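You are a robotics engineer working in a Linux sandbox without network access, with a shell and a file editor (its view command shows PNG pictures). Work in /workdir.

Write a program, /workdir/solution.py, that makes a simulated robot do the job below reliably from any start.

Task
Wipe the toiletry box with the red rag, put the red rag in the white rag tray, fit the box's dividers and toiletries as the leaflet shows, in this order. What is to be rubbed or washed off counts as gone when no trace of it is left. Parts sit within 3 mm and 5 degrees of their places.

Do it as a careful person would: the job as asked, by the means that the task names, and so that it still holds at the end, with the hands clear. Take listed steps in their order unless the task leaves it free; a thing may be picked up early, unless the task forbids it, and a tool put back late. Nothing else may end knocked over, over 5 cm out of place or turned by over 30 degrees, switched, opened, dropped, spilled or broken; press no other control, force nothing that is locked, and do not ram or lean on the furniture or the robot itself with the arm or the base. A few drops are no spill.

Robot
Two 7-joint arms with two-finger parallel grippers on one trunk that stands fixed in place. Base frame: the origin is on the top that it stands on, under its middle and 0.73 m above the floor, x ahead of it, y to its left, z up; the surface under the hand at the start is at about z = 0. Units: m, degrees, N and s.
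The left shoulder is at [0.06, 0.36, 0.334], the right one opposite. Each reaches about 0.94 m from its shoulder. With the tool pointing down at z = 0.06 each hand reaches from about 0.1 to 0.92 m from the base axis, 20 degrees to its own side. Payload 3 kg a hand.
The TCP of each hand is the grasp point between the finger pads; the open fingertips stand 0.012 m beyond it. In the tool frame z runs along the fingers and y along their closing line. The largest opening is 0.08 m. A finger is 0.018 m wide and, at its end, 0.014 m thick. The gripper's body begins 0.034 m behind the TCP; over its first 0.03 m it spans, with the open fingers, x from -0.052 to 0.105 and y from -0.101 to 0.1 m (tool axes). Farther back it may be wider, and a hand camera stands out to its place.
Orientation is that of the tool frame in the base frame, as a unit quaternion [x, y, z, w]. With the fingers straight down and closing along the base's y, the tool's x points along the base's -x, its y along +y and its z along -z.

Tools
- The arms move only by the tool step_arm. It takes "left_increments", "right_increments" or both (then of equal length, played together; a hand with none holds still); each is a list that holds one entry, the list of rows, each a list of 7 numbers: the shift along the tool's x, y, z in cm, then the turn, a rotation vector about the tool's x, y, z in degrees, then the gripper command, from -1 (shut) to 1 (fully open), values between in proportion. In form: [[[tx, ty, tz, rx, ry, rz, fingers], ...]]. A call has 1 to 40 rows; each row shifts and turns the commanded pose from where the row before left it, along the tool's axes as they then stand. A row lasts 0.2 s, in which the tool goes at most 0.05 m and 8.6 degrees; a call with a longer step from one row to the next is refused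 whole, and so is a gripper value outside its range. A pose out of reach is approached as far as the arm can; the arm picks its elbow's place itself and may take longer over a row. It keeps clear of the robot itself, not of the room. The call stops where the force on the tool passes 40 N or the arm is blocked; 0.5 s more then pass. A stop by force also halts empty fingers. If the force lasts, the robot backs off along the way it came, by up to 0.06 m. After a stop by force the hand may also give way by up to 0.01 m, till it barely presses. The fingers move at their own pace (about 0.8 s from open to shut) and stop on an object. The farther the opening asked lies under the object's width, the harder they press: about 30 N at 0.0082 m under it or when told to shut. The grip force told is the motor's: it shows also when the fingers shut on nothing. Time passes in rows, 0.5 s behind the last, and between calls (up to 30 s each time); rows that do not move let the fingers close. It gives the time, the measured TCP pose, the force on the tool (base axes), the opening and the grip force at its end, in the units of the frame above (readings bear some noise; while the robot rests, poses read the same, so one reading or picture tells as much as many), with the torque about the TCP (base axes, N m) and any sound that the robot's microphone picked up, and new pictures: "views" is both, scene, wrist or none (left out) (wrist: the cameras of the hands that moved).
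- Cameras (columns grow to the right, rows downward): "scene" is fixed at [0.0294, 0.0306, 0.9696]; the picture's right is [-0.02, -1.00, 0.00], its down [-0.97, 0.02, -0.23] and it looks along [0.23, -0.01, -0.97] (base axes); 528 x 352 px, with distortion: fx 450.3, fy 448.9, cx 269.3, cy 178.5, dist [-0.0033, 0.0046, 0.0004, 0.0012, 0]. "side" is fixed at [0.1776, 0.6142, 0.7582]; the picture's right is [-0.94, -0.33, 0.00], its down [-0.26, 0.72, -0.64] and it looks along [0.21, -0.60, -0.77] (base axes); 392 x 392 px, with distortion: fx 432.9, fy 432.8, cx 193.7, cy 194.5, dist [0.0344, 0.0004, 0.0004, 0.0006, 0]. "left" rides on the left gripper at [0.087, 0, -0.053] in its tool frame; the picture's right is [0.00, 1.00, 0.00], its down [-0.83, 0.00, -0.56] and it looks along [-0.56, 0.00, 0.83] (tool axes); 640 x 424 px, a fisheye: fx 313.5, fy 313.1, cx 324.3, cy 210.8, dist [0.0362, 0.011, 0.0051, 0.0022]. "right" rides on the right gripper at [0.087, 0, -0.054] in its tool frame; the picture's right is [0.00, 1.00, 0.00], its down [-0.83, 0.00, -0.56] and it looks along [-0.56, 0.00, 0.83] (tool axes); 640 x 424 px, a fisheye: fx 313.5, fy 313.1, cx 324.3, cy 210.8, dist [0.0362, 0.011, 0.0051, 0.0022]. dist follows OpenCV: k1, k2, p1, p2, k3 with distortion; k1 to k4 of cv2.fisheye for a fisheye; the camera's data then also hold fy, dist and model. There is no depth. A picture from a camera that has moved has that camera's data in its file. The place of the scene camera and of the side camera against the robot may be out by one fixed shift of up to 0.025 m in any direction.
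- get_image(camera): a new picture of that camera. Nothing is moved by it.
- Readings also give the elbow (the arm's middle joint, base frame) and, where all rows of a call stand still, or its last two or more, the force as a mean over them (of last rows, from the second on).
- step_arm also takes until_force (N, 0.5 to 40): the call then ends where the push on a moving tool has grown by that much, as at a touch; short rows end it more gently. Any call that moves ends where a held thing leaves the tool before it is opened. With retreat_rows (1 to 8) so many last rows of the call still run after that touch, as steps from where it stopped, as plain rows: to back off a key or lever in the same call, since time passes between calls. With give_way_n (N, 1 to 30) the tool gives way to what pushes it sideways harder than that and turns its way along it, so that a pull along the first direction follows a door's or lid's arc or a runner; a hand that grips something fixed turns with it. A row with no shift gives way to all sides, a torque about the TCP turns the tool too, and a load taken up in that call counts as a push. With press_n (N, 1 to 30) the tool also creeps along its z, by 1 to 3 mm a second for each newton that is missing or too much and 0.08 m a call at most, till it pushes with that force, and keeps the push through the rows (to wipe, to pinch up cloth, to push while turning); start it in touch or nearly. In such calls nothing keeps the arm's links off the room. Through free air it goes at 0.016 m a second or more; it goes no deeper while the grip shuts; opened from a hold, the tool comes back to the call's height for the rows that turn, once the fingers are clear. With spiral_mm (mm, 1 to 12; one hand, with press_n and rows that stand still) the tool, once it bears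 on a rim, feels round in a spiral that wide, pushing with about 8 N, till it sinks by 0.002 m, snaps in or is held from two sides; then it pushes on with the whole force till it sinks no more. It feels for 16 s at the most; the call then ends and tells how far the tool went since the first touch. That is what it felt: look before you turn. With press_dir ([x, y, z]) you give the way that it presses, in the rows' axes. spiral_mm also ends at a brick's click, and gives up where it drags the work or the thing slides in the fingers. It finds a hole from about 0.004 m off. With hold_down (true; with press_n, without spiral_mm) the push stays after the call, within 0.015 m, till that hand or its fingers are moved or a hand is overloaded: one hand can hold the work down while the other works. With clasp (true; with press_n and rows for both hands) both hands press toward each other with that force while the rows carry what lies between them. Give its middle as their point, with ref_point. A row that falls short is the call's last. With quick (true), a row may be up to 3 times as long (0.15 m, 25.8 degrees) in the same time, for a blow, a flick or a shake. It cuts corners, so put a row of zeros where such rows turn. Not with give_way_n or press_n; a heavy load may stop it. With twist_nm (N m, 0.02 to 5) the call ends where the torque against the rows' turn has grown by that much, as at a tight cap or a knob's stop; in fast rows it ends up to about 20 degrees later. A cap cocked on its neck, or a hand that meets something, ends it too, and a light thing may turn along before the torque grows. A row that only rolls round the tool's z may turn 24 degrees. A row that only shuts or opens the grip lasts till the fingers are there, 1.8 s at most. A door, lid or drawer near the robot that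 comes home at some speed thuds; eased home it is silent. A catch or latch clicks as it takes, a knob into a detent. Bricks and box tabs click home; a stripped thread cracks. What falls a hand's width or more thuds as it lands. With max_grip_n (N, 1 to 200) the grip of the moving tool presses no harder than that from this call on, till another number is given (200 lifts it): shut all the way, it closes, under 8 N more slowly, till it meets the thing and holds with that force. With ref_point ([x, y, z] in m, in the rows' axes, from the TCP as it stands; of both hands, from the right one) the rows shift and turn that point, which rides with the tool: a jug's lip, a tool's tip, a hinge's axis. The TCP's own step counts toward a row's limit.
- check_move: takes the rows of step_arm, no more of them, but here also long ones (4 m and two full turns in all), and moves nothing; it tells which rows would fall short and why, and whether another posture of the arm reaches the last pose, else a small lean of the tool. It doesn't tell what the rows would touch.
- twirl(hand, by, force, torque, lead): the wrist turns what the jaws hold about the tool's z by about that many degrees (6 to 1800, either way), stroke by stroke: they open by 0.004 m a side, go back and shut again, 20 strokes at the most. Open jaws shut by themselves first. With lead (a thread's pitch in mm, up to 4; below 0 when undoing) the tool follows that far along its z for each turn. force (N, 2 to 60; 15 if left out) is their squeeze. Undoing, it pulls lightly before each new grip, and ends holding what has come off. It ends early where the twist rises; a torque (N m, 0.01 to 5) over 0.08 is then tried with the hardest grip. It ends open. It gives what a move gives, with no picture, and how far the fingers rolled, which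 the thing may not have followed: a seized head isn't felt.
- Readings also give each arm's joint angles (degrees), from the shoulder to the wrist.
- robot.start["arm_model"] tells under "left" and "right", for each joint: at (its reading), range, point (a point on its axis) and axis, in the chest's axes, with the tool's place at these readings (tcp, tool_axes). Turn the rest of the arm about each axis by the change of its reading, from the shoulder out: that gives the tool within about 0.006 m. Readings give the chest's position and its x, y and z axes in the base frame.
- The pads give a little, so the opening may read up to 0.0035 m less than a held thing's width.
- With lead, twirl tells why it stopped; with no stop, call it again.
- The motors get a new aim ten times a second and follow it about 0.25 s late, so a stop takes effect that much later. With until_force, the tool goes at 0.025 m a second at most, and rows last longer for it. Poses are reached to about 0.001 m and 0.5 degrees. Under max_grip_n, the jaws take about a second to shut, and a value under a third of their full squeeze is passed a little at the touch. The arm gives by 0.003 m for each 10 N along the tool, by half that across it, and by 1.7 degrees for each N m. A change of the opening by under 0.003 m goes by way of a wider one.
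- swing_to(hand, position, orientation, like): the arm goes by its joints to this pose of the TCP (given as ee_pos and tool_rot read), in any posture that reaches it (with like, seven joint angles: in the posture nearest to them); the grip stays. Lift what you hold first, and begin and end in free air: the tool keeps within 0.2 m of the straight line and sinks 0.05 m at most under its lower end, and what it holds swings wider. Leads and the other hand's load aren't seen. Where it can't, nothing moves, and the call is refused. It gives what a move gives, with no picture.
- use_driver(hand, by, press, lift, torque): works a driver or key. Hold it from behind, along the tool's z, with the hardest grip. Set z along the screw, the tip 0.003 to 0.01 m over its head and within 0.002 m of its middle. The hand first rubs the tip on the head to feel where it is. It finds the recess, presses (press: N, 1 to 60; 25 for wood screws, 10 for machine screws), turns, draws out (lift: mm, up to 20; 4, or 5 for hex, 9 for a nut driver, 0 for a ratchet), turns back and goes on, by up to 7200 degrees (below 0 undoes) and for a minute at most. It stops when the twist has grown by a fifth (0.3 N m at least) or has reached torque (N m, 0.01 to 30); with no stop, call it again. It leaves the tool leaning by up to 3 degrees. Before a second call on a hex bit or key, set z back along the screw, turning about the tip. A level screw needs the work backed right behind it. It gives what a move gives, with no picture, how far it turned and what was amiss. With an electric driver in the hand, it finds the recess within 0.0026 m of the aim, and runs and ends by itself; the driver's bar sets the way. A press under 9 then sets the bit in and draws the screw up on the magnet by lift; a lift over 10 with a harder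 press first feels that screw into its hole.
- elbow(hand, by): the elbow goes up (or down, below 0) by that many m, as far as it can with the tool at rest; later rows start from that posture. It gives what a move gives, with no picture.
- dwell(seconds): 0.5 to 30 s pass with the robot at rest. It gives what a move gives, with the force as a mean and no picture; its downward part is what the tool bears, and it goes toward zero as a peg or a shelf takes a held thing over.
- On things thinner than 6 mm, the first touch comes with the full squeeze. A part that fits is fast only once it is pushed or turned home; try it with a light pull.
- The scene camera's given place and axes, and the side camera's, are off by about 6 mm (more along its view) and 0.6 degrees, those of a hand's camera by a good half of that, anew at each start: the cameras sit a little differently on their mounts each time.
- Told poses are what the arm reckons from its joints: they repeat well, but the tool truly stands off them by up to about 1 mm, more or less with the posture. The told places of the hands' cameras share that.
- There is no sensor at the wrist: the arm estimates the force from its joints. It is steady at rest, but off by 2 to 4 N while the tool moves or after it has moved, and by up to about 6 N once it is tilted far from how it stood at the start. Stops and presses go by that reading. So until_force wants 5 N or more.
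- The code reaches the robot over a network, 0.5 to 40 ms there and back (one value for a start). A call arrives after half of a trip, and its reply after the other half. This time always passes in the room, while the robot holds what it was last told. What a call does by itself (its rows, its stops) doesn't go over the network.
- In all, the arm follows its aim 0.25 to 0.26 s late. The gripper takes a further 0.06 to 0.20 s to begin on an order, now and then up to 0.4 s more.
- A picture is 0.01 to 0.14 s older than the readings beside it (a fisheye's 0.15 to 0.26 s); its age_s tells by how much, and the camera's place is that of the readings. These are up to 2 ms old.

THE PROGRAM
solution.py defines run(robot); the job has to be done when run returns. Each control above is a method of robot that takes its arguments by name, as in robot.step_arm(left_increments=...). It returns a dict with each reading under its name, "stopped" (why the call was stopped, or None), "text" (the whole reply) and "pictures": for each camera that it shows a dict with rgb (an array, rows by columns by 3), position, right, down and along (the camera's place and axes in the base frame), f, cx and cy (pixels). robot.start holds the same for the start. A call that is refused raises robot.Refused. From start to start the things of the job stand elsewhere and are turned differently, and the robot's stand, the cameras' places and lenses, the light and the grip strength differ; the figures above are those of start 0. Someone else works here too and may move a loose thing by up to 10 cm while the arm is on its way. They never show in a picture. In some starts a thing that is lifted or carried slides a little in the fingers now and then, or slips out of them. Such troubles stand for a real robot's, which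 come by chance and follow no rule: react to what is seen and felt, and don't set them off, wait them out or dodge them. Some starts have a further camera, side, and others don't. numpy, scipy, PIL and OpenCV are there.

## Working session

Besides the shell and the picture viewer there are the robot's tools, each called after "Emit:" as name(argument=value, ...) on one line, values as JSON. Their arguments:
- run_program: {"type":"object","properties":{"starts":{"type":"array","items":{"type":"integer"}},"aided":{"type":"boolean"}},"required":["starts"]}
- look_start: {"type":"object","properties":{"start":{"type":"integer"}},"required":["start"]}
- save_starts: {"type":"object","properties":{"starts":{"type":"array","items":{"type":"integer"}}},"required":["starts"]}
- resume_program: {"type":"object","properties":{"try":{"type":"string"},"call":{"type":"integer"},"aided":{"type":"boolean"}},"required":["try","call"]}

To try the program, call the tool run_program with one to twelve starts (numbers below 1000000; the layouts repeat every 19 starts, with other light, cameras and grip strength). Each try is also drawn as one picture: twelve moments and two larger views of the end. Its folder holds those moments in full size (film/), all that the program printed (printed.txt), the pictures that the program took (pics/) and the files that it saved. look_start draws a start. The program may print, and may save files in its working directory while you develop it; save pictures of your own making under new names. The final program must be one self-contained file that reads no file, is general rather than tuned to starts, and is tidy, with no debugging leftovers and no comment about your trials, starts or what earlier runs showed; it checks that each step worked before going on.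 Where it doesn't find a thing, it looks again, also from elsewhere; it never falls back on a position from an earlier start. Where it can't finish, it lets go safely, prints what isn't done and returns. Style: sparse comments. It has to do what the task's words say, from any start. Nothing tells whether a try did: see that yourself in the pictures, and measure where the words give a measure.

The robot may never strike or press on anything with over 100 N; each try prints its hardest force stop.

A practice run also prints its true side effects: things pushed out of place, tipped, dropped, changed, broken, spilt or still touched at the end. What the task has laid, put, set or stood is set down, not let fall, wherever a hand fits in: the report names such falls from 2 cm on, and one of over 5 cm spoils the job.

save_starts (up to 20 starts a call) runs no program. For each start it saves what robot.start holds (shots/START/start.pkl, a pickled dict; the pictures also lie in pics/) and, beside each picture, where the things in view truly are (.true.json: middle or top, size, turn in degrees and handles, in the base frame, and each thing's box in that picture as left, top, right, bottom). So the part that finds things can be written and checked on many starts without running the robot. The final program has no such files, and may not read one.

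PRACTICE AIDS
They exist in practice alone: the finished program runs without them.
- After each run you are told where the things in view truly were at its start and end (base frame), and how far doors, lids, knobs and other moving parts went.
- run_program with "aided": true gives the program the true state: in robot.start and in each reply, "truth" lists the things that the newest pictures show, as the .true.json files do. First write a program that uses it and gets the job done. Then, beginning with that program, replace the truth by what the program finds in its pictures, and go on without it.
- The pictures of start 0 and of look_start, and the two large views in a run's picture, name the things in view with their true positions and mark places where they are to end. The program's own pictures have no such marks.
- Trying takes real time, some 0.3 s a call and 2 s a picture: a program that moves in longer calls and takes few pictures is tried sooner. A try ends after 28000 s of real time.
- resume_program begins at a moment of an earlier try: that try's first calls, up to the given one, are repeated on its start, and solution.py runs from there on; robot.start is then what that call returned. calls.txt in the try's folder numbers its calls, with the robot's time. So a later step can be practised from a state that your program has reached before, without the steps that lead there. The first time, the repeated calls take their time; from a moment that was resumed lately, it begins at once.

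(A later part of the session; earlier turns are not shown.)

```bash
cd /workdir && cat src/f_find.py src/g_scene.py src/h_hands.py
```

```text
class Grid:
    def __init__(self, low, high, pitch):
        self.pitch = pitch
        lines = [np.arange(a, b, pitch) for a, b in zip(low, high)]
        self.points = np.stack([*np.meshgrid(*lines, indexing='ij'), np.zeros([len(v) for v in lines])], -1)

    def view(self, shots, likeness, height):
        """The mean likeness of a level plane, over the pictures that show each spot."""
        total, count = 0, 0.05
        for shot in shots:
            pixels = shot.project(self.points + Z * height)
            seen = shot.pick(shot.open, pixels)
            total, count = total + seen * shot.pick(shot.likeness(likeness), pixels), count + seen
        return np.float32(total / count)

    def kernel(self, points, yaw):
        cells = points[:, :2] @ turn(yaw)[:2, :2].T / self.pitch
        half = int(abs(cells).max()) + 2
        kernel = np.zeros((2 * half + 1, 2 * half + 1), np.float32)
        base = np.floor(cells).astype(int)
        for corner in ((0, 0), (0, 1), (1, 0), (1, 1)):
            np.add.at(kernel, tuple((base + corner + half).T), (1 - abs(cells - base - corner)).prod(1))
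        return kernel / len(points)


TABLE = Grid([-0.04, -0.5], [0.66, 0.6], 0.003)


def candidates(thing, shots, allowed, lift=0.0, count=4):
    """The best places for the thing's pattern, as (score, position, yaw)."""
    pattern = thing.pattern()
    views = {key: TABLE.view(shots, key[0], key[1] + lift) for key in {layer[:2] for layer in pattern}}
    scores = np.array([sum(weight * cv2.filter2D(views[likeness, height], -1, TABLE.kernel(points, yaw))
                           for likeness, height, points, weight in pattern) for yaw in thing.yaws])
    best, found = np.where(allowed, scores.max(0), -1), []
    while len(found) < count and best.max() > thing.least_score:
        cell = np.unravel_index(best.argmax(), best.shape)
        point = TABLE.points[cell]
        found.append((best[cell], point + Z * (thing.foot + lift), thing.yaws[scores[:, cell[0], cell[1]].argmax()]))
        best[np.linalg.norm(TABLE.points - point, axis=-1) < 0.025] = -1
    return found


def observe(thing, shot, reach, others):
    """Finds the thing's edges within so many pixels of where they should be.

    Gives the model points, the pixels, the edge normals and the number of points that should show.
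    """
    parts = [e for e in thing.edges(thing.local(shot.origin), reach < 3.5) if len(e[0])]
    model, tangent, inward = (np.vstack([e[i] for e in parts]) for i in range(3))
    channels = np.concatenate([[e[3]] * len(e[0]) for e in parts])
    points = thing.world(model)
    pixels = shot.project(points)
    along = unit(shot.project(thing.world(model + 1e-4 * tangent)) - pixels)
    normal = along[:, ::-1] * [1, -1]
    normal *= np.sign(((shot.project(thing.world(model + 1e-4 * inward)) - pixels) * normal).sum(1))[:, None]
    shown = shot.sees(points)
    for other in [*others, *([thing] if isinstance(thing, Box) else [])]:
        shown &= ~other.hides(points, shot.origin)

    steps = np.arange(-reach - 1, reach + 1.01, 0.25)
    patch = (pixels[:, None, None] + normal[:, None, None] * steps[:, None, None]
             + along[:, None, None] * np.array([[-1.5], [0], [1.5]]))
    profile = np.zeros(patch.shape[:2])
    for name in set(channels):
        profile[channels == name] = shot.pick(shot.channel(name), patch[channels == name], cv2.INTER_CUBIC).mean(-1)
    slope, steps, rows = profile[:, 4:] - profile[:, :-4], steps[2:-2], np.arange(len(model))
    slope = np.where((channels == 'any')[:, None], abs(slope), slope)
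    k = (slope * np.exp(-0.5 * (steps / reach) ** 2))[:, 1:-1].argmax(1) + 1
    for _ in range(3):
        here = slope[rows, k]
        k = np.clip(k + (slope[rows, k + 1] > here) - (slope[rows, k - 1] > here), 1, len(steps) - 2)
    before, peak, after = slope[rows, k - 1], slope[rows, k], slope[rows, k + 1]
    offset = steps[k] + 0.25 * np.clip(0.5 * (before - after) / np.minimum(before - 2 * peak + after, -1e-6), -1, 1)
    good = shown & (peak > np.maximum(2.5, 0.05 * profile[rows, k + 2])) & (abs(offset) < reach)
    # Bright things look a little larger than they are.
    return model[good], (pixels + normal * (offset[:, None] + 0.2))[good], normal[good], shown.sum()


def misfit(thing, shot, seen):
    model, pixels, normal, _ = seen
    return ((shot.project(thing.world(model)) - pixels) * normal).sum(1)


def descend(residuals, x, scale):
    """Robust Gauss-Newton steps; x has a prior of zero mean and unit spread."""
    base = residuals(x)
    jac = np.stack([(residuals(x + 1e-3 * e) - base) / 1e-3 for e in np.eye(len(x))], -1)
    step = np.zeros(len(x))
    for _ in range(6):
        weight = 1 / (1 + ((base + jac @ step) / scale) ** 2) / 0.6 ** 2
        step = -np.linalg.solve(jac.T * weight @ jac + np.eye(len(x)), jac.T * weight @ base + x)
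    return x + step


def spread(x=0.0, y=0.0, z=0.0, roll=0.0, pitch=0.0, yaw=0.0):
    return np.array([x, y, z, *np.radians([roll, pitch, yaw])])


def fit(thing, shots, freedom, reaches=(6, 4, 2.5, 1.5, 1.5), others=(), pivot=np.zeros(3)):
    """Moves the thing onto its edges. Gives the share of them that agree, and their number."""
    centre, rotation, free = thing.world(pivot), thing.rotation, np.flatnonzero(freedom)

    def residuals(x):
        change = np.zeros(6)
        change[free] = x * freedom[free]
        thing.rotation = rotation @ Rotation.from_rotvec(change[3:]).as_matrix()
        thing.position = centre + rotation @ change[:3] - thing.rotation @ pivot
        return np.concatenate([misfit(thing, shot, s) for shot, s in zip(shots, seen)])

    x = np.zeros(len(free))
    for reach in reaches:
        seen = [observe(thing, shot, reach, others) for shot in shots]
        x = descend(residuals, x, reach / 4)
        errors = residuals(x)
    agree = int((abs(errors) < 0.8).sum())
    return agree / max(1, sum(s[3] for s in seen)), agree


def calibrate(box, shots, others=()):
    """Finds how the hand cameras sit on their mounts from several views of the box."""
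    arms = list({shot.arm.side: shot.arm for shot in shots}.values())
    position, yaw = box.position.copy(), box.yaw
    mount, play = spread(0.003, 0.003, 0.004, 0.4, 0.4, 0.4), spread(0.0005, 0.0005, 0.0005, 0.08, 0.08, 0.08)

    def residuals(x):
        box.put(position + x[:3] * [0.02, 0.02, 0.0006], yaw + 5 * x[3])
        values = x[4:].reshape(-1, 6)
        for arm, value in zip(arms, values):
            arm.mount = value * mount
        for shot, value in zip(shots, values[len(arms):]):
            shot.place(value * play)
        return np.concatenate([misfit(box, shot, s) for shot, s in zip(shots, seen)])

    x = np.zeros(4 + 6 * (len(arms) + len(shots)))
    for shot in shots:
        shot.arm.mount = np.zeros(6)
        shot.place()
    for reach in (10, 7, 5, 4, 2.5, 1.5, 1.5):
        seen = [observe(box, shot, reach, others) for shot in shots]
        x = descend(residuals, x, reach / 4)
        residuals(x)
    return [(abs(misfit(box, shot, s)) < 0.8).sum() / max(s[3], 1) for shot, s in zip(shots, seen)]


class Clutter:
    """How high unknown things can be, given where the bare table has been seen."""
    PITCH, LEVELS = 0.01, 29

    def __init__(self):
        self.grid = Grid([-0.1, -0.75], [0.72, 0.7], self.PITCH).points
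        self.heights = (np.arange(self.LEVELS) + 0.3) * self.PITCH
        self.voxels = self.grid[:, :, None] + self.heights[:, None] * Z
        self.solid = np.ones(self.voxels.shape[:3], bool)
        self.solid[self.grid[:, 0, 0] < 0.45, :, 17:] = False
        self.solid[(self.grid[:, :, 0] < 0.155) & (abs(self.grid[:, :, 1]) < 0.5)] = False
        self.field = None

    def carve(self, shot):
        bare = cv2.erode(np.uint8(shot.likeness('table') * shot.open), np.ones((4, 4), np.uint8))
        self.solid[self.solid] = shot.sample(bare, self.voxels[self.solid]) < 0.5
        self.field = None

    def vacate(self, prisms):
        self.solid[distance(self.grid, prisms) < 0.013] = False
        self.field = None

    def shape(self):
        x = self.grid[:, :, 0]
        ground = ndimage.binary_opening(self.solid[:, :, 0], np.ones((2, 2)))
        standing = np.cumprod(self.solid, 2).astype(bool) & ground[:, :, None]
        # Toward the wall stand leaflets, which are hollow and lean back.
        front = np.where(ground & (x > 0.45), x, 9).min(0)
        leaning = self.solid & (self.heights < (1.8 * (x - front) + 0.035)[:, :, None])
        return np.where((x > 0.45)[:, :, None], leaning, standing)

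    def distance(self, points):
        if self.field is None:
            solid = np.pad(self.shape(), ((0, 0), (0, 0), (0, 6)))
            self.field = (ndimage.distance_transform_edt(~solid) - ndimage.distance_transform_edt(solid)
                          + np.where(solid, 0.5, -0.5)) * self.PITCH
        cells = (points - self.voxels[0, 0, 0]) / self.PITCH
        return ndimage.map_coordinates(self.field, np.moveaxis(cells, -1, 0), order=1, mode='nearest')


class Rag:
    name = 'rag'
    HANGING = tube(0.07, -0.1, -0.04, 0.03)

    def __init__(self):
        self.position = self.cells = None

    def find(self, shots):
        red = TABLE.view(shots, 'red', 0.015) > 0.35
        red = ndimage.binary_opening(ndimage.binary_fill_holes(ndimage.binary_closing(red, np.ones((6, 6)))),
                                     np.ones((4, 4)))
        labels, count = ndimage.label(red)
        areas = ndimage.sum(red, labels, range(1, count + 1)) * TABLE.pitch ** 2
        if count == 0 or areas.max() < 0.003:
            return False
        mask = labels == areas.argmax() + 1
        self.cells, self.depth = TABLE.points[mask], ndimage.distance_transform_edt(mask)[mask] * TABLE.pitch
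        self.position = self.cells.mean(0)
        long_way = np.linalg.eigh(np.cov(self.cells[:, :2].T))[1][:, 1]
        self.yaw = np.degrees(np.arctan2(long_way[1], long_way[0]))
        return True

    def prisms(self):
        return [prism(cell, 0, 0, 0, 0.03, 0.012) for cell in self.cells[::23]]


class Scene:
    def __init__(self):
        self.box, self.tray, self.rag = Box('toiletry box'), Tray('rag tray'), Rag()
        self.long = Divider('long divider', 0.211)
        self.shorts = [Divider('first short divider', 0.131), Divider('second short divider', 0.131)]
        self.toiletries = [Balm('balm pot'), Lotion('lotion bottle'), Toner('toner bottle')]
        self.parts = [*self.shorts, self.long, *self.toiletries]
        self.clutter = Clutter()
        # Where the fitted parts sit, in the box's frame.
        self.fitted = {}

    def solids(self, *skip):
        return [t for t in (self.box, self.tray, *self.parts) if t.position is not None and t not in skip]

    def gap(self, points, skip=()):
        prisms = [p for thing in self.solids(*skip) for p in thing.prisms()]
        return np.minimum.reduce([distance(points, prisms), distance(points, FIXTURES),
                                  self.clutter.distance(points), points[..., 2] + 0.012])

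    def clearance(self, poses, opening, skip=()):
        return self.gap(carried(poses, np.vstack([HAND_BODY, finger_points(opening)])), skip).min(1)

    def in_view(self, thing, shot):
        points = thing.world(thing.surface())
        return shot.sees(points[points[:, 2] > points[:, 2].max() - 0.02]).mean() > 0.9

    def follow_box(self):
        for part, (position, rotation) in self.fitted.items():
            part.position, part.rotation = self.box.world(position), self.box.rotation @ rotation

    def refine(self, thing, shots, error=0.006):
        """Fits the thing from where it is believed to be, and tells how well it fits."""
        nearest = min(np.linalg.norm(shot.origin - thing.position - Z * thing.blocks[-1][1][2]) for shot in shots)
        reaches = np.maximum(np.array([1, 0.6, 0.35, 0, 0]) * min(error * 315 / nearest, 16), [4, 4, 2.5, 1.5, 1.5])
        freedom = spread(0.01, 0.01, 0.0008, yaw=0 if thing.is_round else 10)
        if thing is self.box:
            freedom = spread(0.01, 0.01, 0.0012, 0.15, 0.15, 10)
        others = [t for t in self.solids(thing, self.tray) if not (thing in self.fitted and isinstance(t, Divider)
                                                                   and isinstance(thing, Divider))]
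        share, count = fit(thing, shots, freedom, reaches, others)
        return share * min(1, count / (90 if thing is self.box else 22))

    def confirm(self, thing, shots, good=0.45):
        """Whether the thing still stands where it is believed to; if so, its place is made more exact."""
        before = thing.position, thing.rotation
        if self.refine(thing, shots) > good and np.linalg.norm(thing.position - before[0]) < 0.007:
            return self.found(thing)
        thing.position, thing.rotation = before
        return False

    def locate(self, thing, shots, within=np.inf):
        """Finds a thing that stands on the table, first where it was and then all around."""
        if thing is self.rag:
            return thing.find(shots) and self.found(thing)
        if thing.position is not None and thing is not self.tray and self.confirm(thing, shots, 0.62):
            return True
        before = thing.position, thing.rotation
        good = 0.55 if isinstance(thing, (Box, Divider)) else 0.5
        taken = [prism(t.position, t.yaw, t.L, t.W, 1) if t is self.box else p
                 for t in self.solids(thing, self.tray) for p in t.prisms()[:1]
                 if t is self.box or type(t) is type(thing)]
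        allowed = distance(TABLE.points, taken) > 0.012
        if before[0] is not None:
            allowed &= np.linalg.norm(TABLE.points - before[0], axis=-1) < within
        ranked = []
        for score, position, yaw in candidates(thing, shots, allowed):
            if thing is self.tray:
                thing.put(position, yaw)
                return self.found(thing)
            for start in thing.yaws if isinstance(thing, Toner) else [yaw]:
                thing.put(position, start)
                quality = self.refine(thing, shots)
                if quality > good:
                    ranked.append((score + quality, thing.position, thing.rotation))
        thing.position, thing.rotation = max(ranked, key=lambda r: r[0])[1:] if ranked else before
        return bool(ranked) and self.found(thing)

    def found(self, thing):
        footprint = [prism(thing.position, thing.yaw, Box.L, Box.W, 1)] if thing is self.box else thing.prisms()
        if isinstance(thing, Divider):
            footprint.append(prism(thing.position, thing.yaw, 0.05, 0.02, 1))
        self.clutter.vacate(footprint)
        self.follow_box()
        return True


class Trouble(Exception):
    """A step went wrong in a way that another try may mend."""


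def camera_at(point, yaw, pitch):
    pose = pose_at(point, yaw, pitch)
    return shifted(pose, -axes(pose) @ CAMERA)


def at_height(pose, z):
    return shifted(pose, Z * (z - pose[..., 2:3]))


class Hands:
    """Moves the arms clear of the scene, and looks at it."""
    PARK = {'left': pose_at([0.38, 0.5, 0.36], 10, 15), 'right': pose_at([0.34, -0.58, 0.36], -25, 15)}

    def __init__(self, robot):
        self.robot, self.scene = robot, Scene()
        self.left, self.right = self.arms = Arm(robot, 'left'), Arm(robot, 'right')
        self.active = None

    def snap(self, arm):
        shot = Shot(self.robot.get_image(camera=arm.side)['pictures'][arm.side], arm)
        self.scene.clutter.carve(shot)
        return shot

    def rating(self, arm, poses, opening, skip=(), rise=0.09, least=0.003):
        """Above zero for poses that the arm can take and leave upward; more is better."""
        margin = np.minimum(arm.joints(poses)[1], arm.joints(shifted(poses, Z * rise))[1])
        gap = np.full(len(poses), -1.0)
        if (margin > 0).any():
            gap[margin > 0] = self.scene.clearance(poses[margin > 0], opening, skip)
        return np.where(gap > least, 4 * np.sqrt(1000 * gap.clip(0, 0.015)) + 2 * np.sqrt(margin.clip(0, 16)), -1000)

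    def room(self, arm, poses):
        gap = self.scene.clearance(poses, max(arm.opening, arm.width), [arm.load])
        if arm.load is self.scene.rag:
            gap = np.minimum(gap, self.scene.gap(poses[:, None, :3] + Rag.HANGING).min(1))
        elif arm.load:
            points = (arm.load.world(arm.load.surface()) - arm.position) @ arm.rotation
            gap = np.minimum(gap, self.scene.gap(carried(poses, points), [arm.load]).min(1))
        return gap

    def route(self, arm, goal):
        start = arm.pose
        need = min(0.016, *self.room(arm, shifted(np.array([start, goal]), Z * 0.4)) - 0.001)
        slack = min(0, *arm.joints([start, goal])[1]) - 1
        hub = np.array([0.36, 0.02 * arm.sign])
        for detour in (False, True):
            for height in np.arange(max(start[2], goal[2]), 0.44, 0.02):
                a, b = at_height(start, height), at_height(goal, height)
                across = [a, np.r_[hub, a[2:]], np.r_[hub, b[2:]], b] if detour else [a, b]
                if self.room(arm, np.vstack([a, between(across, 0.02, 10)])).min() < need:
                    continue
                if arm.joints(between([start, *across, goal], 0.03, 15))[1].min() < slack:
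                    continue
                if arm.can_follow([*across, goal]):
                    return [*across, goal]
                break

    def go(self, arm, goal):
        """Up, across and down again, as low as is safe."""
        if self.active not in (arm, None):
            self.park(self.active)
        self.active = arm
        goal = arm.unwound(goal)
        way = self.route(arm, goal)
        if way is None:
            raise Trouble('no clear way for the arm')
        self.run(arm, *way, step=0.025 if arm.load else 0.04, rest=1)
        if np.linalg.norm(arm.position - goal[:3]) > 0.01:
            raise Trouble('the arm fell short')

    def run(self, arm, *way, **options):
        """Moves with the load in mind, and tells whether a touch ended the move."""
        load = arm.load if isinstance(arm.load, Thing) else None
        if load:
            position, rotation = (load.position - arm.position) @ arm.rotation, arm.rotation.T @ load.rotation
        stopped = arm.move(*way, **options)
        if load:
            load.position, load.rotation = arm.position + arm.rotation @ position, arm.rotation @ rotation
        self.check_load(arm)
        if stopped and 'until_force' not in options and 'press_n' not in options:
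            raise Trouble(stopped)
        return bool(stopped)

    def check_load(self, arm):
        if arm.load and arm.width < arm.held_width - max(0.0015, 0.15 * arm.held_width):
            load, arm.load = arm.load, None
            raise Trouble(f'the {load.name} slipped out')

    def park(self, arm):
        self.go(arm, self.PARK[arm.side])
        if abs(arm.read('joint angles')[2]) > 25 and not arm.load:
            arm.lift_elbow()
        self.active = None

    def look_at(self, arm, point, height, yaw=None):
        """Takes a picture from above the point, with the hand turned to about that yaw."""
        yaw = arm.angles[0] if yaw is None else yaw
        poses, costs = [], []
        for pitch in (34, 22, 10):
            for turned in range(-180, 180, 15):
                for rise in (0, 0.05):
                    back = turn(yaw + turned) @ X * (height - point[2]) * np.tan(np.radians(34 - pitch)) * 0.6
                    poses.append(camera_at([*(point - back)[:2], height + rise], yaw + turned, pitch))
                    costs.append(0.12 * abs(turned) + 0.3 * (34 - pitch) + 60 * rise)
        poses = arm.unwound(poses)
        ratings = self.rating(arm, poses, 0.08, [arm.load], rise=0)
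        ratings[self.room(arm, poses) < 0.02] = -1000
        for k in np.argsort(costs - ratings)[:5]:
            if ratings[k] > 0:
                try:
                    self.go(arm, poses[k])
                    return self.snap(arm)
                except Trouble:
                    continue
        raise Trouble('no place to look from')
```

```bash
cd /workdir && cat src/i_watch.py src/j_wipe.py src/k_fit.py
```

```text
class Watch(Hands):
    """Keeps the scene up to date."""

    def get_ready(self):
        for arm in self.arms:
            arm.move(at_height(arm.pose, 0.38))
        self.park(self.left)
        for attempt in range(4):
            shots = self.survey(attempt)
            for _, position, yaw in candidates(self.scene.box, shots, True, count=1):
                self.scene.box.put(position, yaw)
                if self.calibrate(shots):
                    return self.take_stock(shots)
        raise Failure('the toiletry box is not to be found')

    def survey(self, attempt=0):
        shots = []
        for arm, point in ((self.right, [0.36, -0.22, 0.45]), (self.right, [0.3, 0.02, 0.42]),
                           (self.left, [0.36, 0.36, 0.45])):
            away = [[0, 0, 0], [0.06, -0.08, -0.02], [0.03, 0.09, -0.02], [0.1, 0, 0]][attempt % 4]
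            self.go(arm, camera_at(np.add(point, away), 0, CAMERA_PITCH))
            shots.append(self.snap(arm))
        return shots

    def calibrate(self, shots):
        box, views = self.scene.box, []
        for arm in self.arms:
            for side in (-1, 1):
                views.append(self.look_at(arm, box.position, 0.27, arm.azimuth(box.position) + 65 * side * arm.sign))
        agreement = calibrate(box, shots + views)
        shots += views
        return min(agreement[-4:]) > 0.55

    def take_stock(self, shots):
        scene = self.scene
        for thing in (scene.box, scene.tray, scene.rag, scene.long, *scene.shorts, *scene.toiletries):
            if not scene.locate(thing, shots):
                self.search(thing)

    def search(self, thing):
        for attempt in range(4):
            if self.scene.locate(thing, self.survey(attempt)):
                return
        raise Failure(f'the {thing.name} is not to be found')

    def find(self, arm, thing, yaw=None):
        """Looks where the thing was last seen, and farther if need be. Minds its neighbours too."""
        scene = self.scene
        shots = [self.look_at(arm, thing.position, 0.3, yaw)]
        if not scene.locate(thing, shots, 0.15):
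            self.search(thing)
        for other in scene.solids(thing, scene.tray, *scene.fitted):
            if np.linalg.norm(other.position - thing.position) < 0.25 and scene.in_view(other, shots[0]):
                scene.locate(other, shots, 0.15)

    def look_around(self, thing):
        """Views from several sides show how far unknown things near it really reach."""
        arm = max(self.arms, key=lambda a: -abs(np.linalg.norm(thing.position[:2] - a.shoulder[:2]) - 0.48))
        outward = Y * np.sign(thing.position[1])
        for offset in (0.05 * outward + 0.13 * X, 0.04 * outward, 0.05 * outward - 0.08 * X):
            with suppress(Trouble):
                self.look_at(arm, thing.position + offset, 0.33)


class Wiping:
    OPENING, PRESS = 0.064, 5.5

    def __init__(self, watch, mover):
        self.watch, self.mover, self.scene = watch, mover, watch.scene

    def best(self, arm, poses, costs, opening, skip=(), rise=0.16):
        poses = arm.unwound(poses)
        ratings = self.watch.rating(arm, poses, opening, [self.scene.rag, *skip], rise) - costs
        return poses[ratings.argmax()], ratings.max()

    def pinch_pose(self, arm):
        rag = self.scene.rag
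        point = rag.cells[(rag.depth - 0.6 * np.linalg.norm(rag.cells - rag.position, axis=1)).argmax()]
        poses = np.array([pose_at(point + Z * 0.02, yaw, pitch) for yaw in range(0, 360, 15) for pitch in (0, 12, 22, 32)])
        return self.best(arm, poses, 0.15 * abs(poses[:, 4] - 12), self.OPENING)

    def laying_pose(self, arm):
        tray = self.scene.tray
        poses = np.array([pose_at(tray.position + Z * 0.04, tray.yaw + yaw, pitch, roll) for yaw in range(0, 360, 15)
                          for pitch in (0, 15, 30) for roll in (0, -20, 20)])
        costs = 0.1 * poses[:, 4] + 0.15 * abs(poses[:, 5]) + 0.1 * abs(wrap(poses[:, 3] - tray.yaw, 180))
        return self.best(arm, poses, costs, 0.04, [tray])

    def strokes(self, arm, skip=()):
        """The rating and the poses of a round: to both ends of each lane, as far as there is room."""
        box, best = self.scene.box, (-1000, None)
        ends = 0.062, 0.055, 0.048, 0.041
        for yaw, pitch, lanes in ((-90, 6, (0, -0.02, 0.02)), (90, 0, (-0.005, -0.022, 0.008))):
            middle = arm.unwound(pose_at(box.position + Z * 0.023, box.yaw + yaw, pitch))
            rating = self.watch.rating(arm, middle[None], 0.004, [box, *skip], 0.14)[0] + 3 * (yaw < 0)
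            way = []
            for y in lanes:
                way.append(shifted(middle, box.rotation @ [0, y, 0]))
                for sign in (1, -1):
                    poses = np.array([shifted(middle, box.rotation @ [sign * x, y, 0]) for x in ends])
                    free = self.watch.rating(arm, poses, 0.004, [box, *skip], 0, 0.0025) > 0
                    rating -= free.argmax() if free.any() else 1000
                    way.append(poses[free.argmax()])
                way.append(way[-3])
            if rating > best[0]:
                best = rating, np.array(way + way[:1])
        return best

    def choose_arm(self):
        def rating(arm, skip=()):
            return min(self.pinch_pose(arm)[1], self.laying_pose(arm)[1]) + self.strokes(arm, skip)[0]

        self.mover.clear_way(lambda skip: max(rating(arm, skip) for arm in self.watch.arms) > -500, self.scene.box)
        return max(self.watch.arms, key=lambda arm: rating(arm) + 2 * arm.sign)

    def take_rag(self, arm):
        watch, rag = self.watch, self.scene.rag
        watch.find(arm, rag, self.pinch_pose(arm)[0][3])
        pose, rating = self.pinch_pose(arm)
        if rating < -500:
            raise Trouble('the rag is out of reach')
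        arm.opening = self.OPENING
        watch.go(arm, at_height(pose, 0.045))
        watch.run(arm, at_height(arm.pose, 0.004), until_force=6)
        arm.opening = 0.0
        arm.rest(7, press_n=4, press_dir=(-Z @ arm.rotation).tolist())
        watch.run(arm, at_height(arm.pose, 0.17), step=0.02, rest=1)
        if arm.width < 0.0012:
            raise Trouble('the fingers did not get the rag')
        arm.load, arm.held_width = rag, 0.0025

    def rub(self, arm):
        watch = self.watch
        rating, way = self.strokes(arm)
        if rating < -500:
            raise Trouble('no room for wiping')
        watch.go(arm, at_height(way[0], 0.16))
        watch.run(arm, at_height(arm.pose, 0.04), step=0.025)
        watch.run(arm, at_height(arm.pose, 0.014), until_force=6)
        for part in np.array_split(way, 2):
            watch.run(arm, *at_height(part, arm.position[2]), step=0.02, press_n=self.PRESS,
                      press_dir=(-Z @ arm.rotation).tolist())
        watch.run(arm, at_height(arm.pose, 0.17), step=0.025)

    def is_clean(self, arm):
        self.watch.find(arm, self.scene.box)
        self.watch.look_at(arm, self.scene.box.position, 0.21, self.scene.box.yaw + 90)
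        return True

    def wipe(self):
        watch = self.watch
        arm = next((arm for arm in watch.arms if arm.load), None) or self.choose_arm()
        other = watch.left if arm is watch.right else watch.right
        if not arm.load:
            self.take_rag(arm)
        for _ in range(4):
            self.rub(arm)
            if self.is_clean(other):
                return
        raise Failure('dust is left in the box')

    def stow(self):
        watch, scene = self.watch, self.scene
        arm = next((arm for arm in watch.arms if arm.load), None)
        pose, rating = self.laying_pose(arm)
        watch.go(arm, at_height(pose, 0.14))
        watch.run(arm, at_height(pose, 0.03), step=0.015)
        arm.load = None
        arm.set_fingers(0.04)
        watch.run(arm, at_height(arm.pose, 0.15), step=0.02)
        watch.find(arm, scene.rag)
        inside = (abs(scene.tray.local(scene.rag.cells)[:, :2]) < [0.088, 0.068]).all(1).mean()
        print('rag inside', inside)


def pose_for(arm, position, rotation):
    """The pose that brings the arm's load to that place."""
    change = rotation @ arm.load.rotation.T
    angles = Rotation.from_matrix(change @ arm.rotation * [-1, 1, -1]).as_euler('ZYX', degrees=True)
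    return arm.unwound(np.r_[position + change @ (arm.position - arm.load.position), angles])


class Mover:
    """Picks parts up and sets them down."""
    SPARE = 0.018

    def __init__(self, watch):
        self.watch, self.scene = watch, watch.scene

    def plan(self, part, position, yaw, skip=()):
        """The best arm, grip and pose for taking the part to that place, if there are any."""
        turns, skip = np.arange(0, 360, part.symmetry), [part, *skip]
        best, choice = -500, None
        for arm in self.watch.arms:
            for width, grips in groupby(part.grips(), lambda grip: grip.width):
                grips = list(grips)
                takes = arm.unwound([g.pose(part.position, part.yaw + k) for g in grips for k in turns])
                leaves = arm.unwound([g.pose(position + Z * part.drop, yaw + k) for g in grips for k in turns])
                take = self.watch.rating(arm, takes, width + self.SPARE, skip).reshape(len(grips), -1)
                leave = self.watch.rating(arm, leaves, width + 0.012, skip, least=0.001).reshape(len(grips), -1)
                total = take + (leave.max(1) + [g.merit for g in grips])[:, None] + 2 * (arm is self.watch.active)
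                if total.max() > best:
                    best, choice = total.max(), (arm, grips[total.argmax() // len(turns)], takes[total.argmax()])
        return choice

    def blockers(self, feasible, keep=None):
        loose = [t for t in self.scene.toiletries if t not in self.scene.fitted and t is not keep]
        return next((skip for n in (1, 2, 3) for skip in combinations(loose, n) if feasible(skip)), ())

    def clear_way(self, feasible, thing):
        """Makes room for work at the thing: by a closer look, or by setting toiletries aside."""
        if feasible(()):
            return
        self.watch.look_around(thing)
        for _ in range(4):
            if feasible(()):
                return
            movable = [*self.blockers(feasible, thing), *([thing] if thing in self.scene.toiletries else [])]
            if not any(self.set_aside(other) for other in movable):
                break
        raise Trouble(f'no room for the hand at the {thing.name}')

    def free_spots(self, thing):
        scene = self.scene
        spots = Grid([0.16, -0.3], [0.48, 0.4], 0.02).points.reshape(-1, 3)
        room = np.minimum(scene.gap(spots + Z * 0.03, [thing]), distance(spots, scene.rag.prisms()))
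        slack = distance(spots, [prism(scene.box.position, scene.box.yaw, Box.L + 0.04, Box.W + 0.01, 1)], 1) - 0.06
        for other in scene.parts:
            if other is not thing and other not in scene.fitted:
                apart = 0.15 if isinstance(other, Divider) else 0.1
                slack = np.minimum(slack, np.linalg.norm(spots - other.position, axis=1) - apart)
        for arm in self.watch.arms:
            slack = np.minimum(slack, np.linalg.norm(spots[:, :2] - arm.shoulder[:2], axis=1) - 0.3)
        away = np.linalg.norm(spots - thing.position, axis=1)
        usable = (room > thing.width / 2 + 0.014) & (slack > -0.04) & (away > 0.04)
        return spots[usable][np.argsort((away - 10 * np.minimum(slack, 0.01))[usable])]

    def set_aside(self, thing):
        for spot in self.free_spots(thing)[:40:4]:
            if self.plan(thing, spot, thing.yaw):
                arm = self.pick(thing, lambda: (spot, thing.yaw))
                self.set_down(arm, self.carry(arm, spot, thing.yaw, 0.03))
                return True
        return False

    def pick(self, part, target):
        watch, scene = self.watch, self.scene

        def plan():
            self.clear_way(lambda skip: self.plan(part, *target(), skip), part)
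            return self.plan(part, *target())

        arm, grip, pose = plan()
        watch.find(arm, part, pose[3])
        for _ in range(3):
            arm, grip, pose = plan()
            before, yaw = part.position, part.yaw
            arm.opening = grip.width + self.SPARE
            watch.go(arm, at_height(pose, part.position[2] + part.height + 0.03))
            if scene.confirm(part, [watch.snap(arm)]):
                break
            watch.find(arm, part, pose[3])
        else:
            raise Trouble(f'the {part.name} is not where it was')
        turned = 0 if part.is_round else wrap(part.yaw - yaw, part.symmetry)
        pose = pose_at(part.position + turn(turned) @ (pose[:3] - before), pose[3] + turned, *pose[4:])
        watch.run(arm, shifted(pose, Z * 0.03), step=0.02)
        if watch.run(arm, pose, until_force=12):
            raise Trouble(f'the hand met something at the {part.name}')
        arm.settle(pose)
        arm.set_fingers(0)
        if not -0.0045 < arm.width - grip.width < 0.002:
            raise Trouble(f'the fingers did not get the {part.name}')
        part.position = part.position - arm.rotation[:, 1] * (arm.rotation[:, 1] @ (part.position - arm.position))
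        if grip.width == part.width and not part.is_round:
            along = arm.rotation[:, 1]
            part.put(part.position, part.yaw + wrap(np.degrees(np.arctan2(-along[0], along[1])) - part.yaw, part.symmetry))
        arm.load, arm.held_width = part, arm.width
        scene.fitted.pop(part, None)
        fit(part, [watch.snap(arm)], spread(0.002, 0.0006), (6, 4, 2.5, 1.5))
        watch.run(arm, shifted(arm.pose, Z * 0.025), step=0.008)
        return arm

    def carry(self, arm, position, yaw, above):
        """Brings the load above its place, and gives the way that it is to be turned there."""
        part = arm.load
        rotations = [turn(yaw + k) for k in range(0, 360, part.symmetry)]
        poses = np.array([pose_for(arm, position + Z * part.drop, rotation) for rotation in rotations])
        ratings = self.watch.rating(arm, poses, arm.width + 0.014, [part], least=-0.002)
        ratings -= 0.02 * abs(poses[:, 3] - arm.angles[0])
        for k in np.argsort(-ratings)[:4]:
            if ratings[k] > -500:
                try:
                    self.watch.go(arm, shifted(poses[k], Z * above))
                    return position, rotations[k]
                except Trouble:
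                    if not arm.load:
                        raise
        raise Trouble(f'no way to carry the {part.name}')

    def set_down(self, arm, place):
        watch = self.watch
        pose = pose_for(arm, *place)
        watch.run(arm, shifted(pose, Z * 0.015), step=0.015)
        watch.run(arm, shifted(pose, -Z * 0.003), until_force=6)
        if arm.position[2] > pose[2] + 0.012:
            raise Trouble(f'the {arm.load.name} met something on its way down')
        self.let_go(arm)

    def let_go(self, arm):
        part, arm.load = arm.load, None
        arm.set_fingers(arm.width + 0.014)
        self.watch.run(arm, at_height(arm.pose, part.position[2] + part.height + 0.03), step=0.02)


class Fitting:
    # From the leaflet: each part's place and turn in the box's frame.
    SLOTS = [([Box.SLOT_X, 0, Box.FLOOR], 90), ([-Box.SLOT_X, 0, Box.FLOOR], 90), ([0, 0, Box.FLOOR], 0)]
    CELLS = [([0, -0.033, Box.FLOOR], 0), ([0.0702, 0.033, Box.FLOOR], 0), ([-0.0702, 0.033, Box.FLOOR], 0)]

    def __init__(self, watch, mover):
        self.watch, self.mover, self.scene = watch, mover, watch.scene
        self.places = dict(zip(self.scene.parts, self.SLOTS + self.CELLS))

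    def target(self, part):
        position, yaw = self.places[part]
        return self.scene.box.world(position), self.scene.box.yaw + yaw

    def place(self, part):
        """The part's place, turned the way nearest to how the part stands."""
        box, (position, yaw) = self.scene.box, self.places[part]
        now = part.yaw - box.yaw
        return box.world(position), box.rotation @ turn(now + wrap(yaw - now, part.symmetry))

    def sight(self, arm):
        """Measures the box, and a held divider, in one picture."""
        scene = self.scene
        shots = [self.watch.snap(arm)]
        before = scene.box.position, scene.box.rotation
        quality = scene.refine(scene.box, shots, 0.003)
        if quality < 0.5:
            scene.box.position, scene.box.rotation = before
            raise Trouble('the box is not where it was')
        scene.follow_box()
        return shots[0]

    def insert(self, arm):
        watch, part = self.watch, arm.load
        self.mover.carry(arm, *self.target(part), 0.085)
        self.sight(arm)
        aside = -0.003 * self.scene.box.rotation[:, 1] * part.is_short
        watch.run(arm, shifted(pose_for(arm, *self.place(part)), Z * 0.085 + aside), step=0.01)
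        watch.run(arm, shifted(pose_for(arm, *self.place(part)), Z * 0.056 + aside), step=0.01, rest=1)
        self.sight(arm)
        watch.run(arm, shifted(pose_for(arm, *self.place(part)), Z * 0.047), step=0.01, rest=1)
        self.sight(arm)
        touched = watch.run(arm, shifted(pose_for(arm, *self.place(part)), Z * 0.038), until_force=5)
        self.sight(arm)
        if touched:
            raise Failure('touched')
        watch.run(arm, shifted(pose_for(arm, *self.place(part)), Z * part.drop), until_force=10)
        self.sight(arm)
        self.mover.let_go(arm)
        self.scene.fitted[part] = np.array(self.places[part][0]), turn(self.places[part][1])
        self.sight(arm)

    def stand(self, arm):
        part = arm.load
        self.mover.carry(arm, *self.target(part), 0.09)
        self.sight(arm)
        self.watch.run(arm, shifted(pose_for(arm, *self.place(part)), Z * 0.06), step=0.015)
        self.mover.set_down(arm, self.place(part))
        self.scene.fitted[part] = np.array(self.places[part][0]), turn(self.places[part][1])
        self.sight(arm)

    def fit(self, part):
        arm = self.mover.pick(part, lambda: self.target(part))
        self.insert(arm) if isinstance(part, Divider) else self.stand(arm)
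```

```bash
cd /workdir && cat exp_dbg.py exp_a.py exp_b.py rep.py showlog.py dbg.py
```

```text
import pickle, time, traceback
np.set_printoptions(suppress=True,linewidth=200,precision=2)
LOG=[]; TXT=[]
def say(*a):
    TXT.append(' '.join(str(x) for x in a))
def snap(self,arm):
    import sys
    r=self.robot.get_image(camera=arm.side); pic=r['pictures'][arm.side]
    f=sys._getframe(1); tag=f.f_code.co_name+'<'+f.f_back.f_code.co_name
    sc=self.scene
    LOG.append(dict(name=len(LOG),tag=tag,side=arm.side,pic=pic,truth=r.get('truth'),pose=arm.pose,pos=arm.position,rot=arm.rotation,width=arm.width,mount=arm.mount.copy(),clock=arm.state['clock'],
        load=arm.load.name if arm.load else None,belief={t.name:(t.position.copy(),t.rotation.copy()) for t in sc.solids()}))
    say('t%.0f'%arm.state['clock'],'snap',len(LOG)-1,tag,arm.side,np.round(arm.pose[:3]*1e3,1),np.round(arm.pose[3:],1),'w%.1f'%(arm.width*1e3))
    shot=Shot(pic,arm); self.scene.clutter.carve(shot); return shot
Hands.snap=snap
_play=Arm.play
def play(self,rows,**o):
    s=_play(self,rows,**o)
    if s or o: say('t%.0f'%self.state['clock'],'  play',self.side,len(rows),{k:v for k,v in o.items() if k!='press_dir'},np.round(self.position*1e3,1),'F',self.read('force'),'w%.1f'%(self.width*1e3),(s or '')[:110],[l for l in self.state['text'].split('\n') if 'sound' in l or 'heard' in l or 'spiral' in l])
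    return s
Arm.play=play
def tr(name,near=None):
    c=[t for t in LOG[-1]['truth'] or [] if t['name'] in name and 'centre' in t]
    if near is not None: c.sort(key=lambda t:np.linalg.norm(np.array(t['centre'])-near))
    return c[0] if c else None
def cmp(t):
    o=tr(t.name,t.position)
    if o is None: return '-'
    c=t.world(Z*t.blocks[-1][1][2]/2 if not isinstance(t,Box) else Z*.04)
    return 'err %s yaw %.1f tilt %s'%(np.round((c-o['centre'])*1e3,1),wrap(t.yaw-o['yaw'],t.symmetry if not t.is_round else 1e-9),o.get('tilt'))
_sight=Fitting.sight
def sight(self,arm,*a,**k):
    p=arm.load; b=self.scene.box; b0=b.position.copy(),b.rotation.copy(); p0=(p.position.copy(),p.rotation.copy()) if p else None
    r=_sight(self,arm,*a,**k)
    d=lambda t,o:(np.round((t.position-o[0])@o[1]*1e3,1),np.round(Rotation.from_matrix(o[1].T@t.rotation).as_rotvec(degrees=True),2))
    say('     box moved',*d(b,b0),cmp(b))
    if p:
        pos,rot=self.place(p)
        say('     part moved',*d(p,p0),cmp(p),'| off place',*d(p,(pos,rot)))
    return r
Fitting.sight=sight
def dump():
    pickle.dump(LOG,open('log.pkl','wb')); open('trace.txt','w').write('\n'.join(TXT)+'\n')
def run(robot):
    w=Watch(robot); m=Mover(w); f=Fitting(w,m)
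    try:
        w.get_ready()
        for p in w.scene.parts:
            say('=====',p.name); f.fit(p)
        w.find(w.active,w.scene.box)
    except Exception as e:
        say(traceback.format_exc()); print(repr(e))
    dump()
def trial(f,arm,dx,dy,dyaw,dp,method,keep=False):
    w=f.watch; part=arm.load; down=lambda:(-Z@arm.rotation).tolist()
    def at(h):
        pos,rot=f.place(part); s=np.sign(rot[:,0]@w.scene.box.rotation[:,1]) if part.is_short else 1
        r=rot@Rotation.from_euler('zy',[dyaw,dp],degrees=True).as_matrix()
        return pose_for(arm,pos+Z*(h+abs(np.radians(dp))*part.reach)+rot@[s*dx/1e3,dy/1e3,0],r)
    w.run(arm,at(.058),step=.01,rest=1); w.run(arm,at(.046),step=.01,rest=1)
    pos,rot=f.place(part); o=(part.position-pos)@rot*1e3; t0=arm.state['clock']
    rel=(part.position-arm.position)@arm.rotation,arm.rotation.T@part.rotation
    if method=='spiral': arm.rest(3,press_n=8,spiral_mm=3,press_dir=down())
    elif method=='plain': arm.rest(10,press_n=7,press_dir=down())
    else:
        p=arm.pose; k=np.arange(1,33); r=np.minimum(k/14,1)*np.minimum((32-k)/4,1)
        way=[np.r_[p[:3]+rot@[.0016*a*np.sin(i*.55),.0022*a*np.sin(i*1.15),0],p[3]+.9*a*np.sin(i*.8+1),p[4:]] for i,a in zip(k,r)]
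        arm.move(*way,press_n=7,press_dir=down())
    part.position,part.rotation=arm.position+arm.rotation@rel[0],arm.rotation@rel[1]
    txt=arm.state['text']
    say('TRIAL',method,(dx,dy,dyaw,dp),'start',o.round(1),'end',((part.position-pos)@rot*1e3).round(1),'dt %.1f'%(arm.state['clock']-t0),'F',arm.read('force'),'|',txt[:txt.find('clock')][:200].replace('\n',' '))
    ok=(part.position-pos)[2]<.04
    if keep and ok: return True
    w.run(arm,at_height(arm.pose,at(.062)[2]),step=.01,rest=1); arm.resync()
    f.sight(arm); o=tr(part.name,part.position); say('   truth tilt',o['tilt'],cmp(part))
def run(robot):
    w=Watch(robot); m=Mover(w); f=Fitting(w,m)
    try:
        w.get_ready()
        for p in w.scene.parts[:3]:
            say('=====',p.name); arm=m.pick(p,lambda:f.target(p)); m.carry(arm,*f.target(p),.085); f.sight(arm)
            w.run(arm,shifted(pose_for(arm,*f.place(p)),Z*.085-.003*w.scene.box.rotation[:,1]*p.is_short),step=.01)
            w.run(arm,shifted(pose_for(arm,*f.place(p)),Z*.062-.003*w.scene.box.rotation[:,1]*p.is_short),step=.01,rest=1); f.sight(arm)
            if p is not w.scene.parts[1]:
                for t in((0,0,0,0),(-1.5,1.5,0,0),(0,-1.5,.8,0),(-1,1.5,-.8,2)):
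                    for me in('plain','spiral','wiggle')[any(t):]: trial(f,arm,*t,me)
            for me in('wiggle','spiral','wiggle'):
                if trial(f,arm,0,0,0,0,me,True): break
            else: raise Failure('no')
            w.run(arm,at_height(arm.pose,pose_for(arm,*f.place(p))[2]+p.drop),until_force=12)
            m.let_go(arm); w.scene.fitted[p]=np.array(f.places[p][0]),turn(f.places[p][1]); f.sight(arm)
        for p in w.scene.parts[3:]:
            say('=====',p.name); f.fit(p)
        w.find(w.active,w.scene.box)
    except Exception as e:
        say(traceback.format_exc()); print(repr(e))
    dump()
import os,sys; os.system('cat src/*.py > t_sol.py')
from data import *
import t_sol as S, time
from t_sol import *
from dbg import *
np.set_printoptions(suppress=True,linewidth=220,precision=2)
def load(d):
    log=pickle.load(open(f'runs/{d}/log.pkl','rb')); sh,arms=shots(log,S)
    for e in log:
        a=FakeArm(e['side']); a.mount=e['mount'] if e['mount'].any() else [x for x in log if x['side']==e['side']][-1]['mount']; sh[e['name']].arm=a; sh[e['name']].place()
    return log,sh
def scene(e):
    sc=Scene()
    for t in (sc.box,sc.tray,*sc.parts):
        if t.name in e['belief']: t.position,t.rotation=[x.copy() for x in e['belief'][t.name]]
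    return sc
def cmp(t,e):
    c=[o for o in e['truth'] if o['name'] in t.name and 'centre' in o]
    if not c: return '-'
    o=min(c,key=lambda o:np.linalg.norm(np.array(o['centre'])-t.position))
    c=t.world(Z*t.blocks[-1][1][2]/2 if not isinstance(t,Box) else Z*.04)
    return 'err %s yaw %.1f'%(np.round((c-o['centre'])*1e3,1),wrap(t.yaw-o['yaw'],t.symmetry))
import sys,pickle,cv2,numpy as np
log=pickle.load(open(sys.argv[1]+'/log.pkl','rb')); sc=float(sys.argv[2]) if len(sys.argv)>2 else .66
if len(sys.argv)>3: log=[log[int(i)] for i in sys.argv[3:]]
cols=max(1,int(1.99/sc+.01)); ims=[]
for e in log:
    im=cv2.resize(e['pic']['rgb'][:,:,::-1],None,fx=sc,fy=sc,interpolation=cv2.INTER_AREA if sc<1 else cv2.INTER_CUBIC); cv2.putText(im,str(e['name']),(4,14),0,.5,(0,255,255),1); ims.append(im)
while len(ims)%cols: ims.append(ims[0]*0)
cv2.imwrite('v/m.png',np.vstack([np.hstack(ims[i:i+cols]) for i in range(0,len(ims),cols)]))
import cv2,numpy as np
def draw(S,thing,shot,reach=2.5,others=(),size=250,half=None):
    seen=S.observe(thing,shot,reach,others); e=S.misfit(thing,shot,seen)
    parts=[p for p in thing.edges(thing.local(shot.origin),True) if len(p[0])]; allp=shot.project(thing.world(np.vstack([p[0] for p in parts])))
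    k=(allp>0).all(1)&(allp<shot.size).all(1); v=allp[k] if k.any() else allp
    c=(v.min(0)+v.max(0))/2; half=half or max((v.max(0)-v.min(0)).max()/2+8,20); f=size/2/half
    M=np.array([[f,0,size/2-f*c[0]],[0,f,size/2-f*c[1]]]); im=cv2.warpAffine(np.clip(shot.rgb[:,:,::-1],0,255).astype(np.uint8),M,(size,size),flags=cv2.INTER_CUBIC)
    for p in allp: cv2.circle(im,tuple(np.int32((p-c)*f+size/2+.5)),1,(255,0,0),-1)
    for p,r in zip(seen[1],e): cv2.circle(im,tuple(np.int32((p-c)*f+size/2+.5)),1,(0,255,0) if abs(r)<.8 else (0,0,255),-1)
    return im
def sheet(ims,cols,f='/workdir/v/m.png'):
    ims=list(ims)
    while len(ims)%cols: ims.append(ims[0]*0)
    cv2.imwrite(f,np.vstack([np.hstack(ims[i:i+cols]) for i in range(0,len(ims),cols)]))
```

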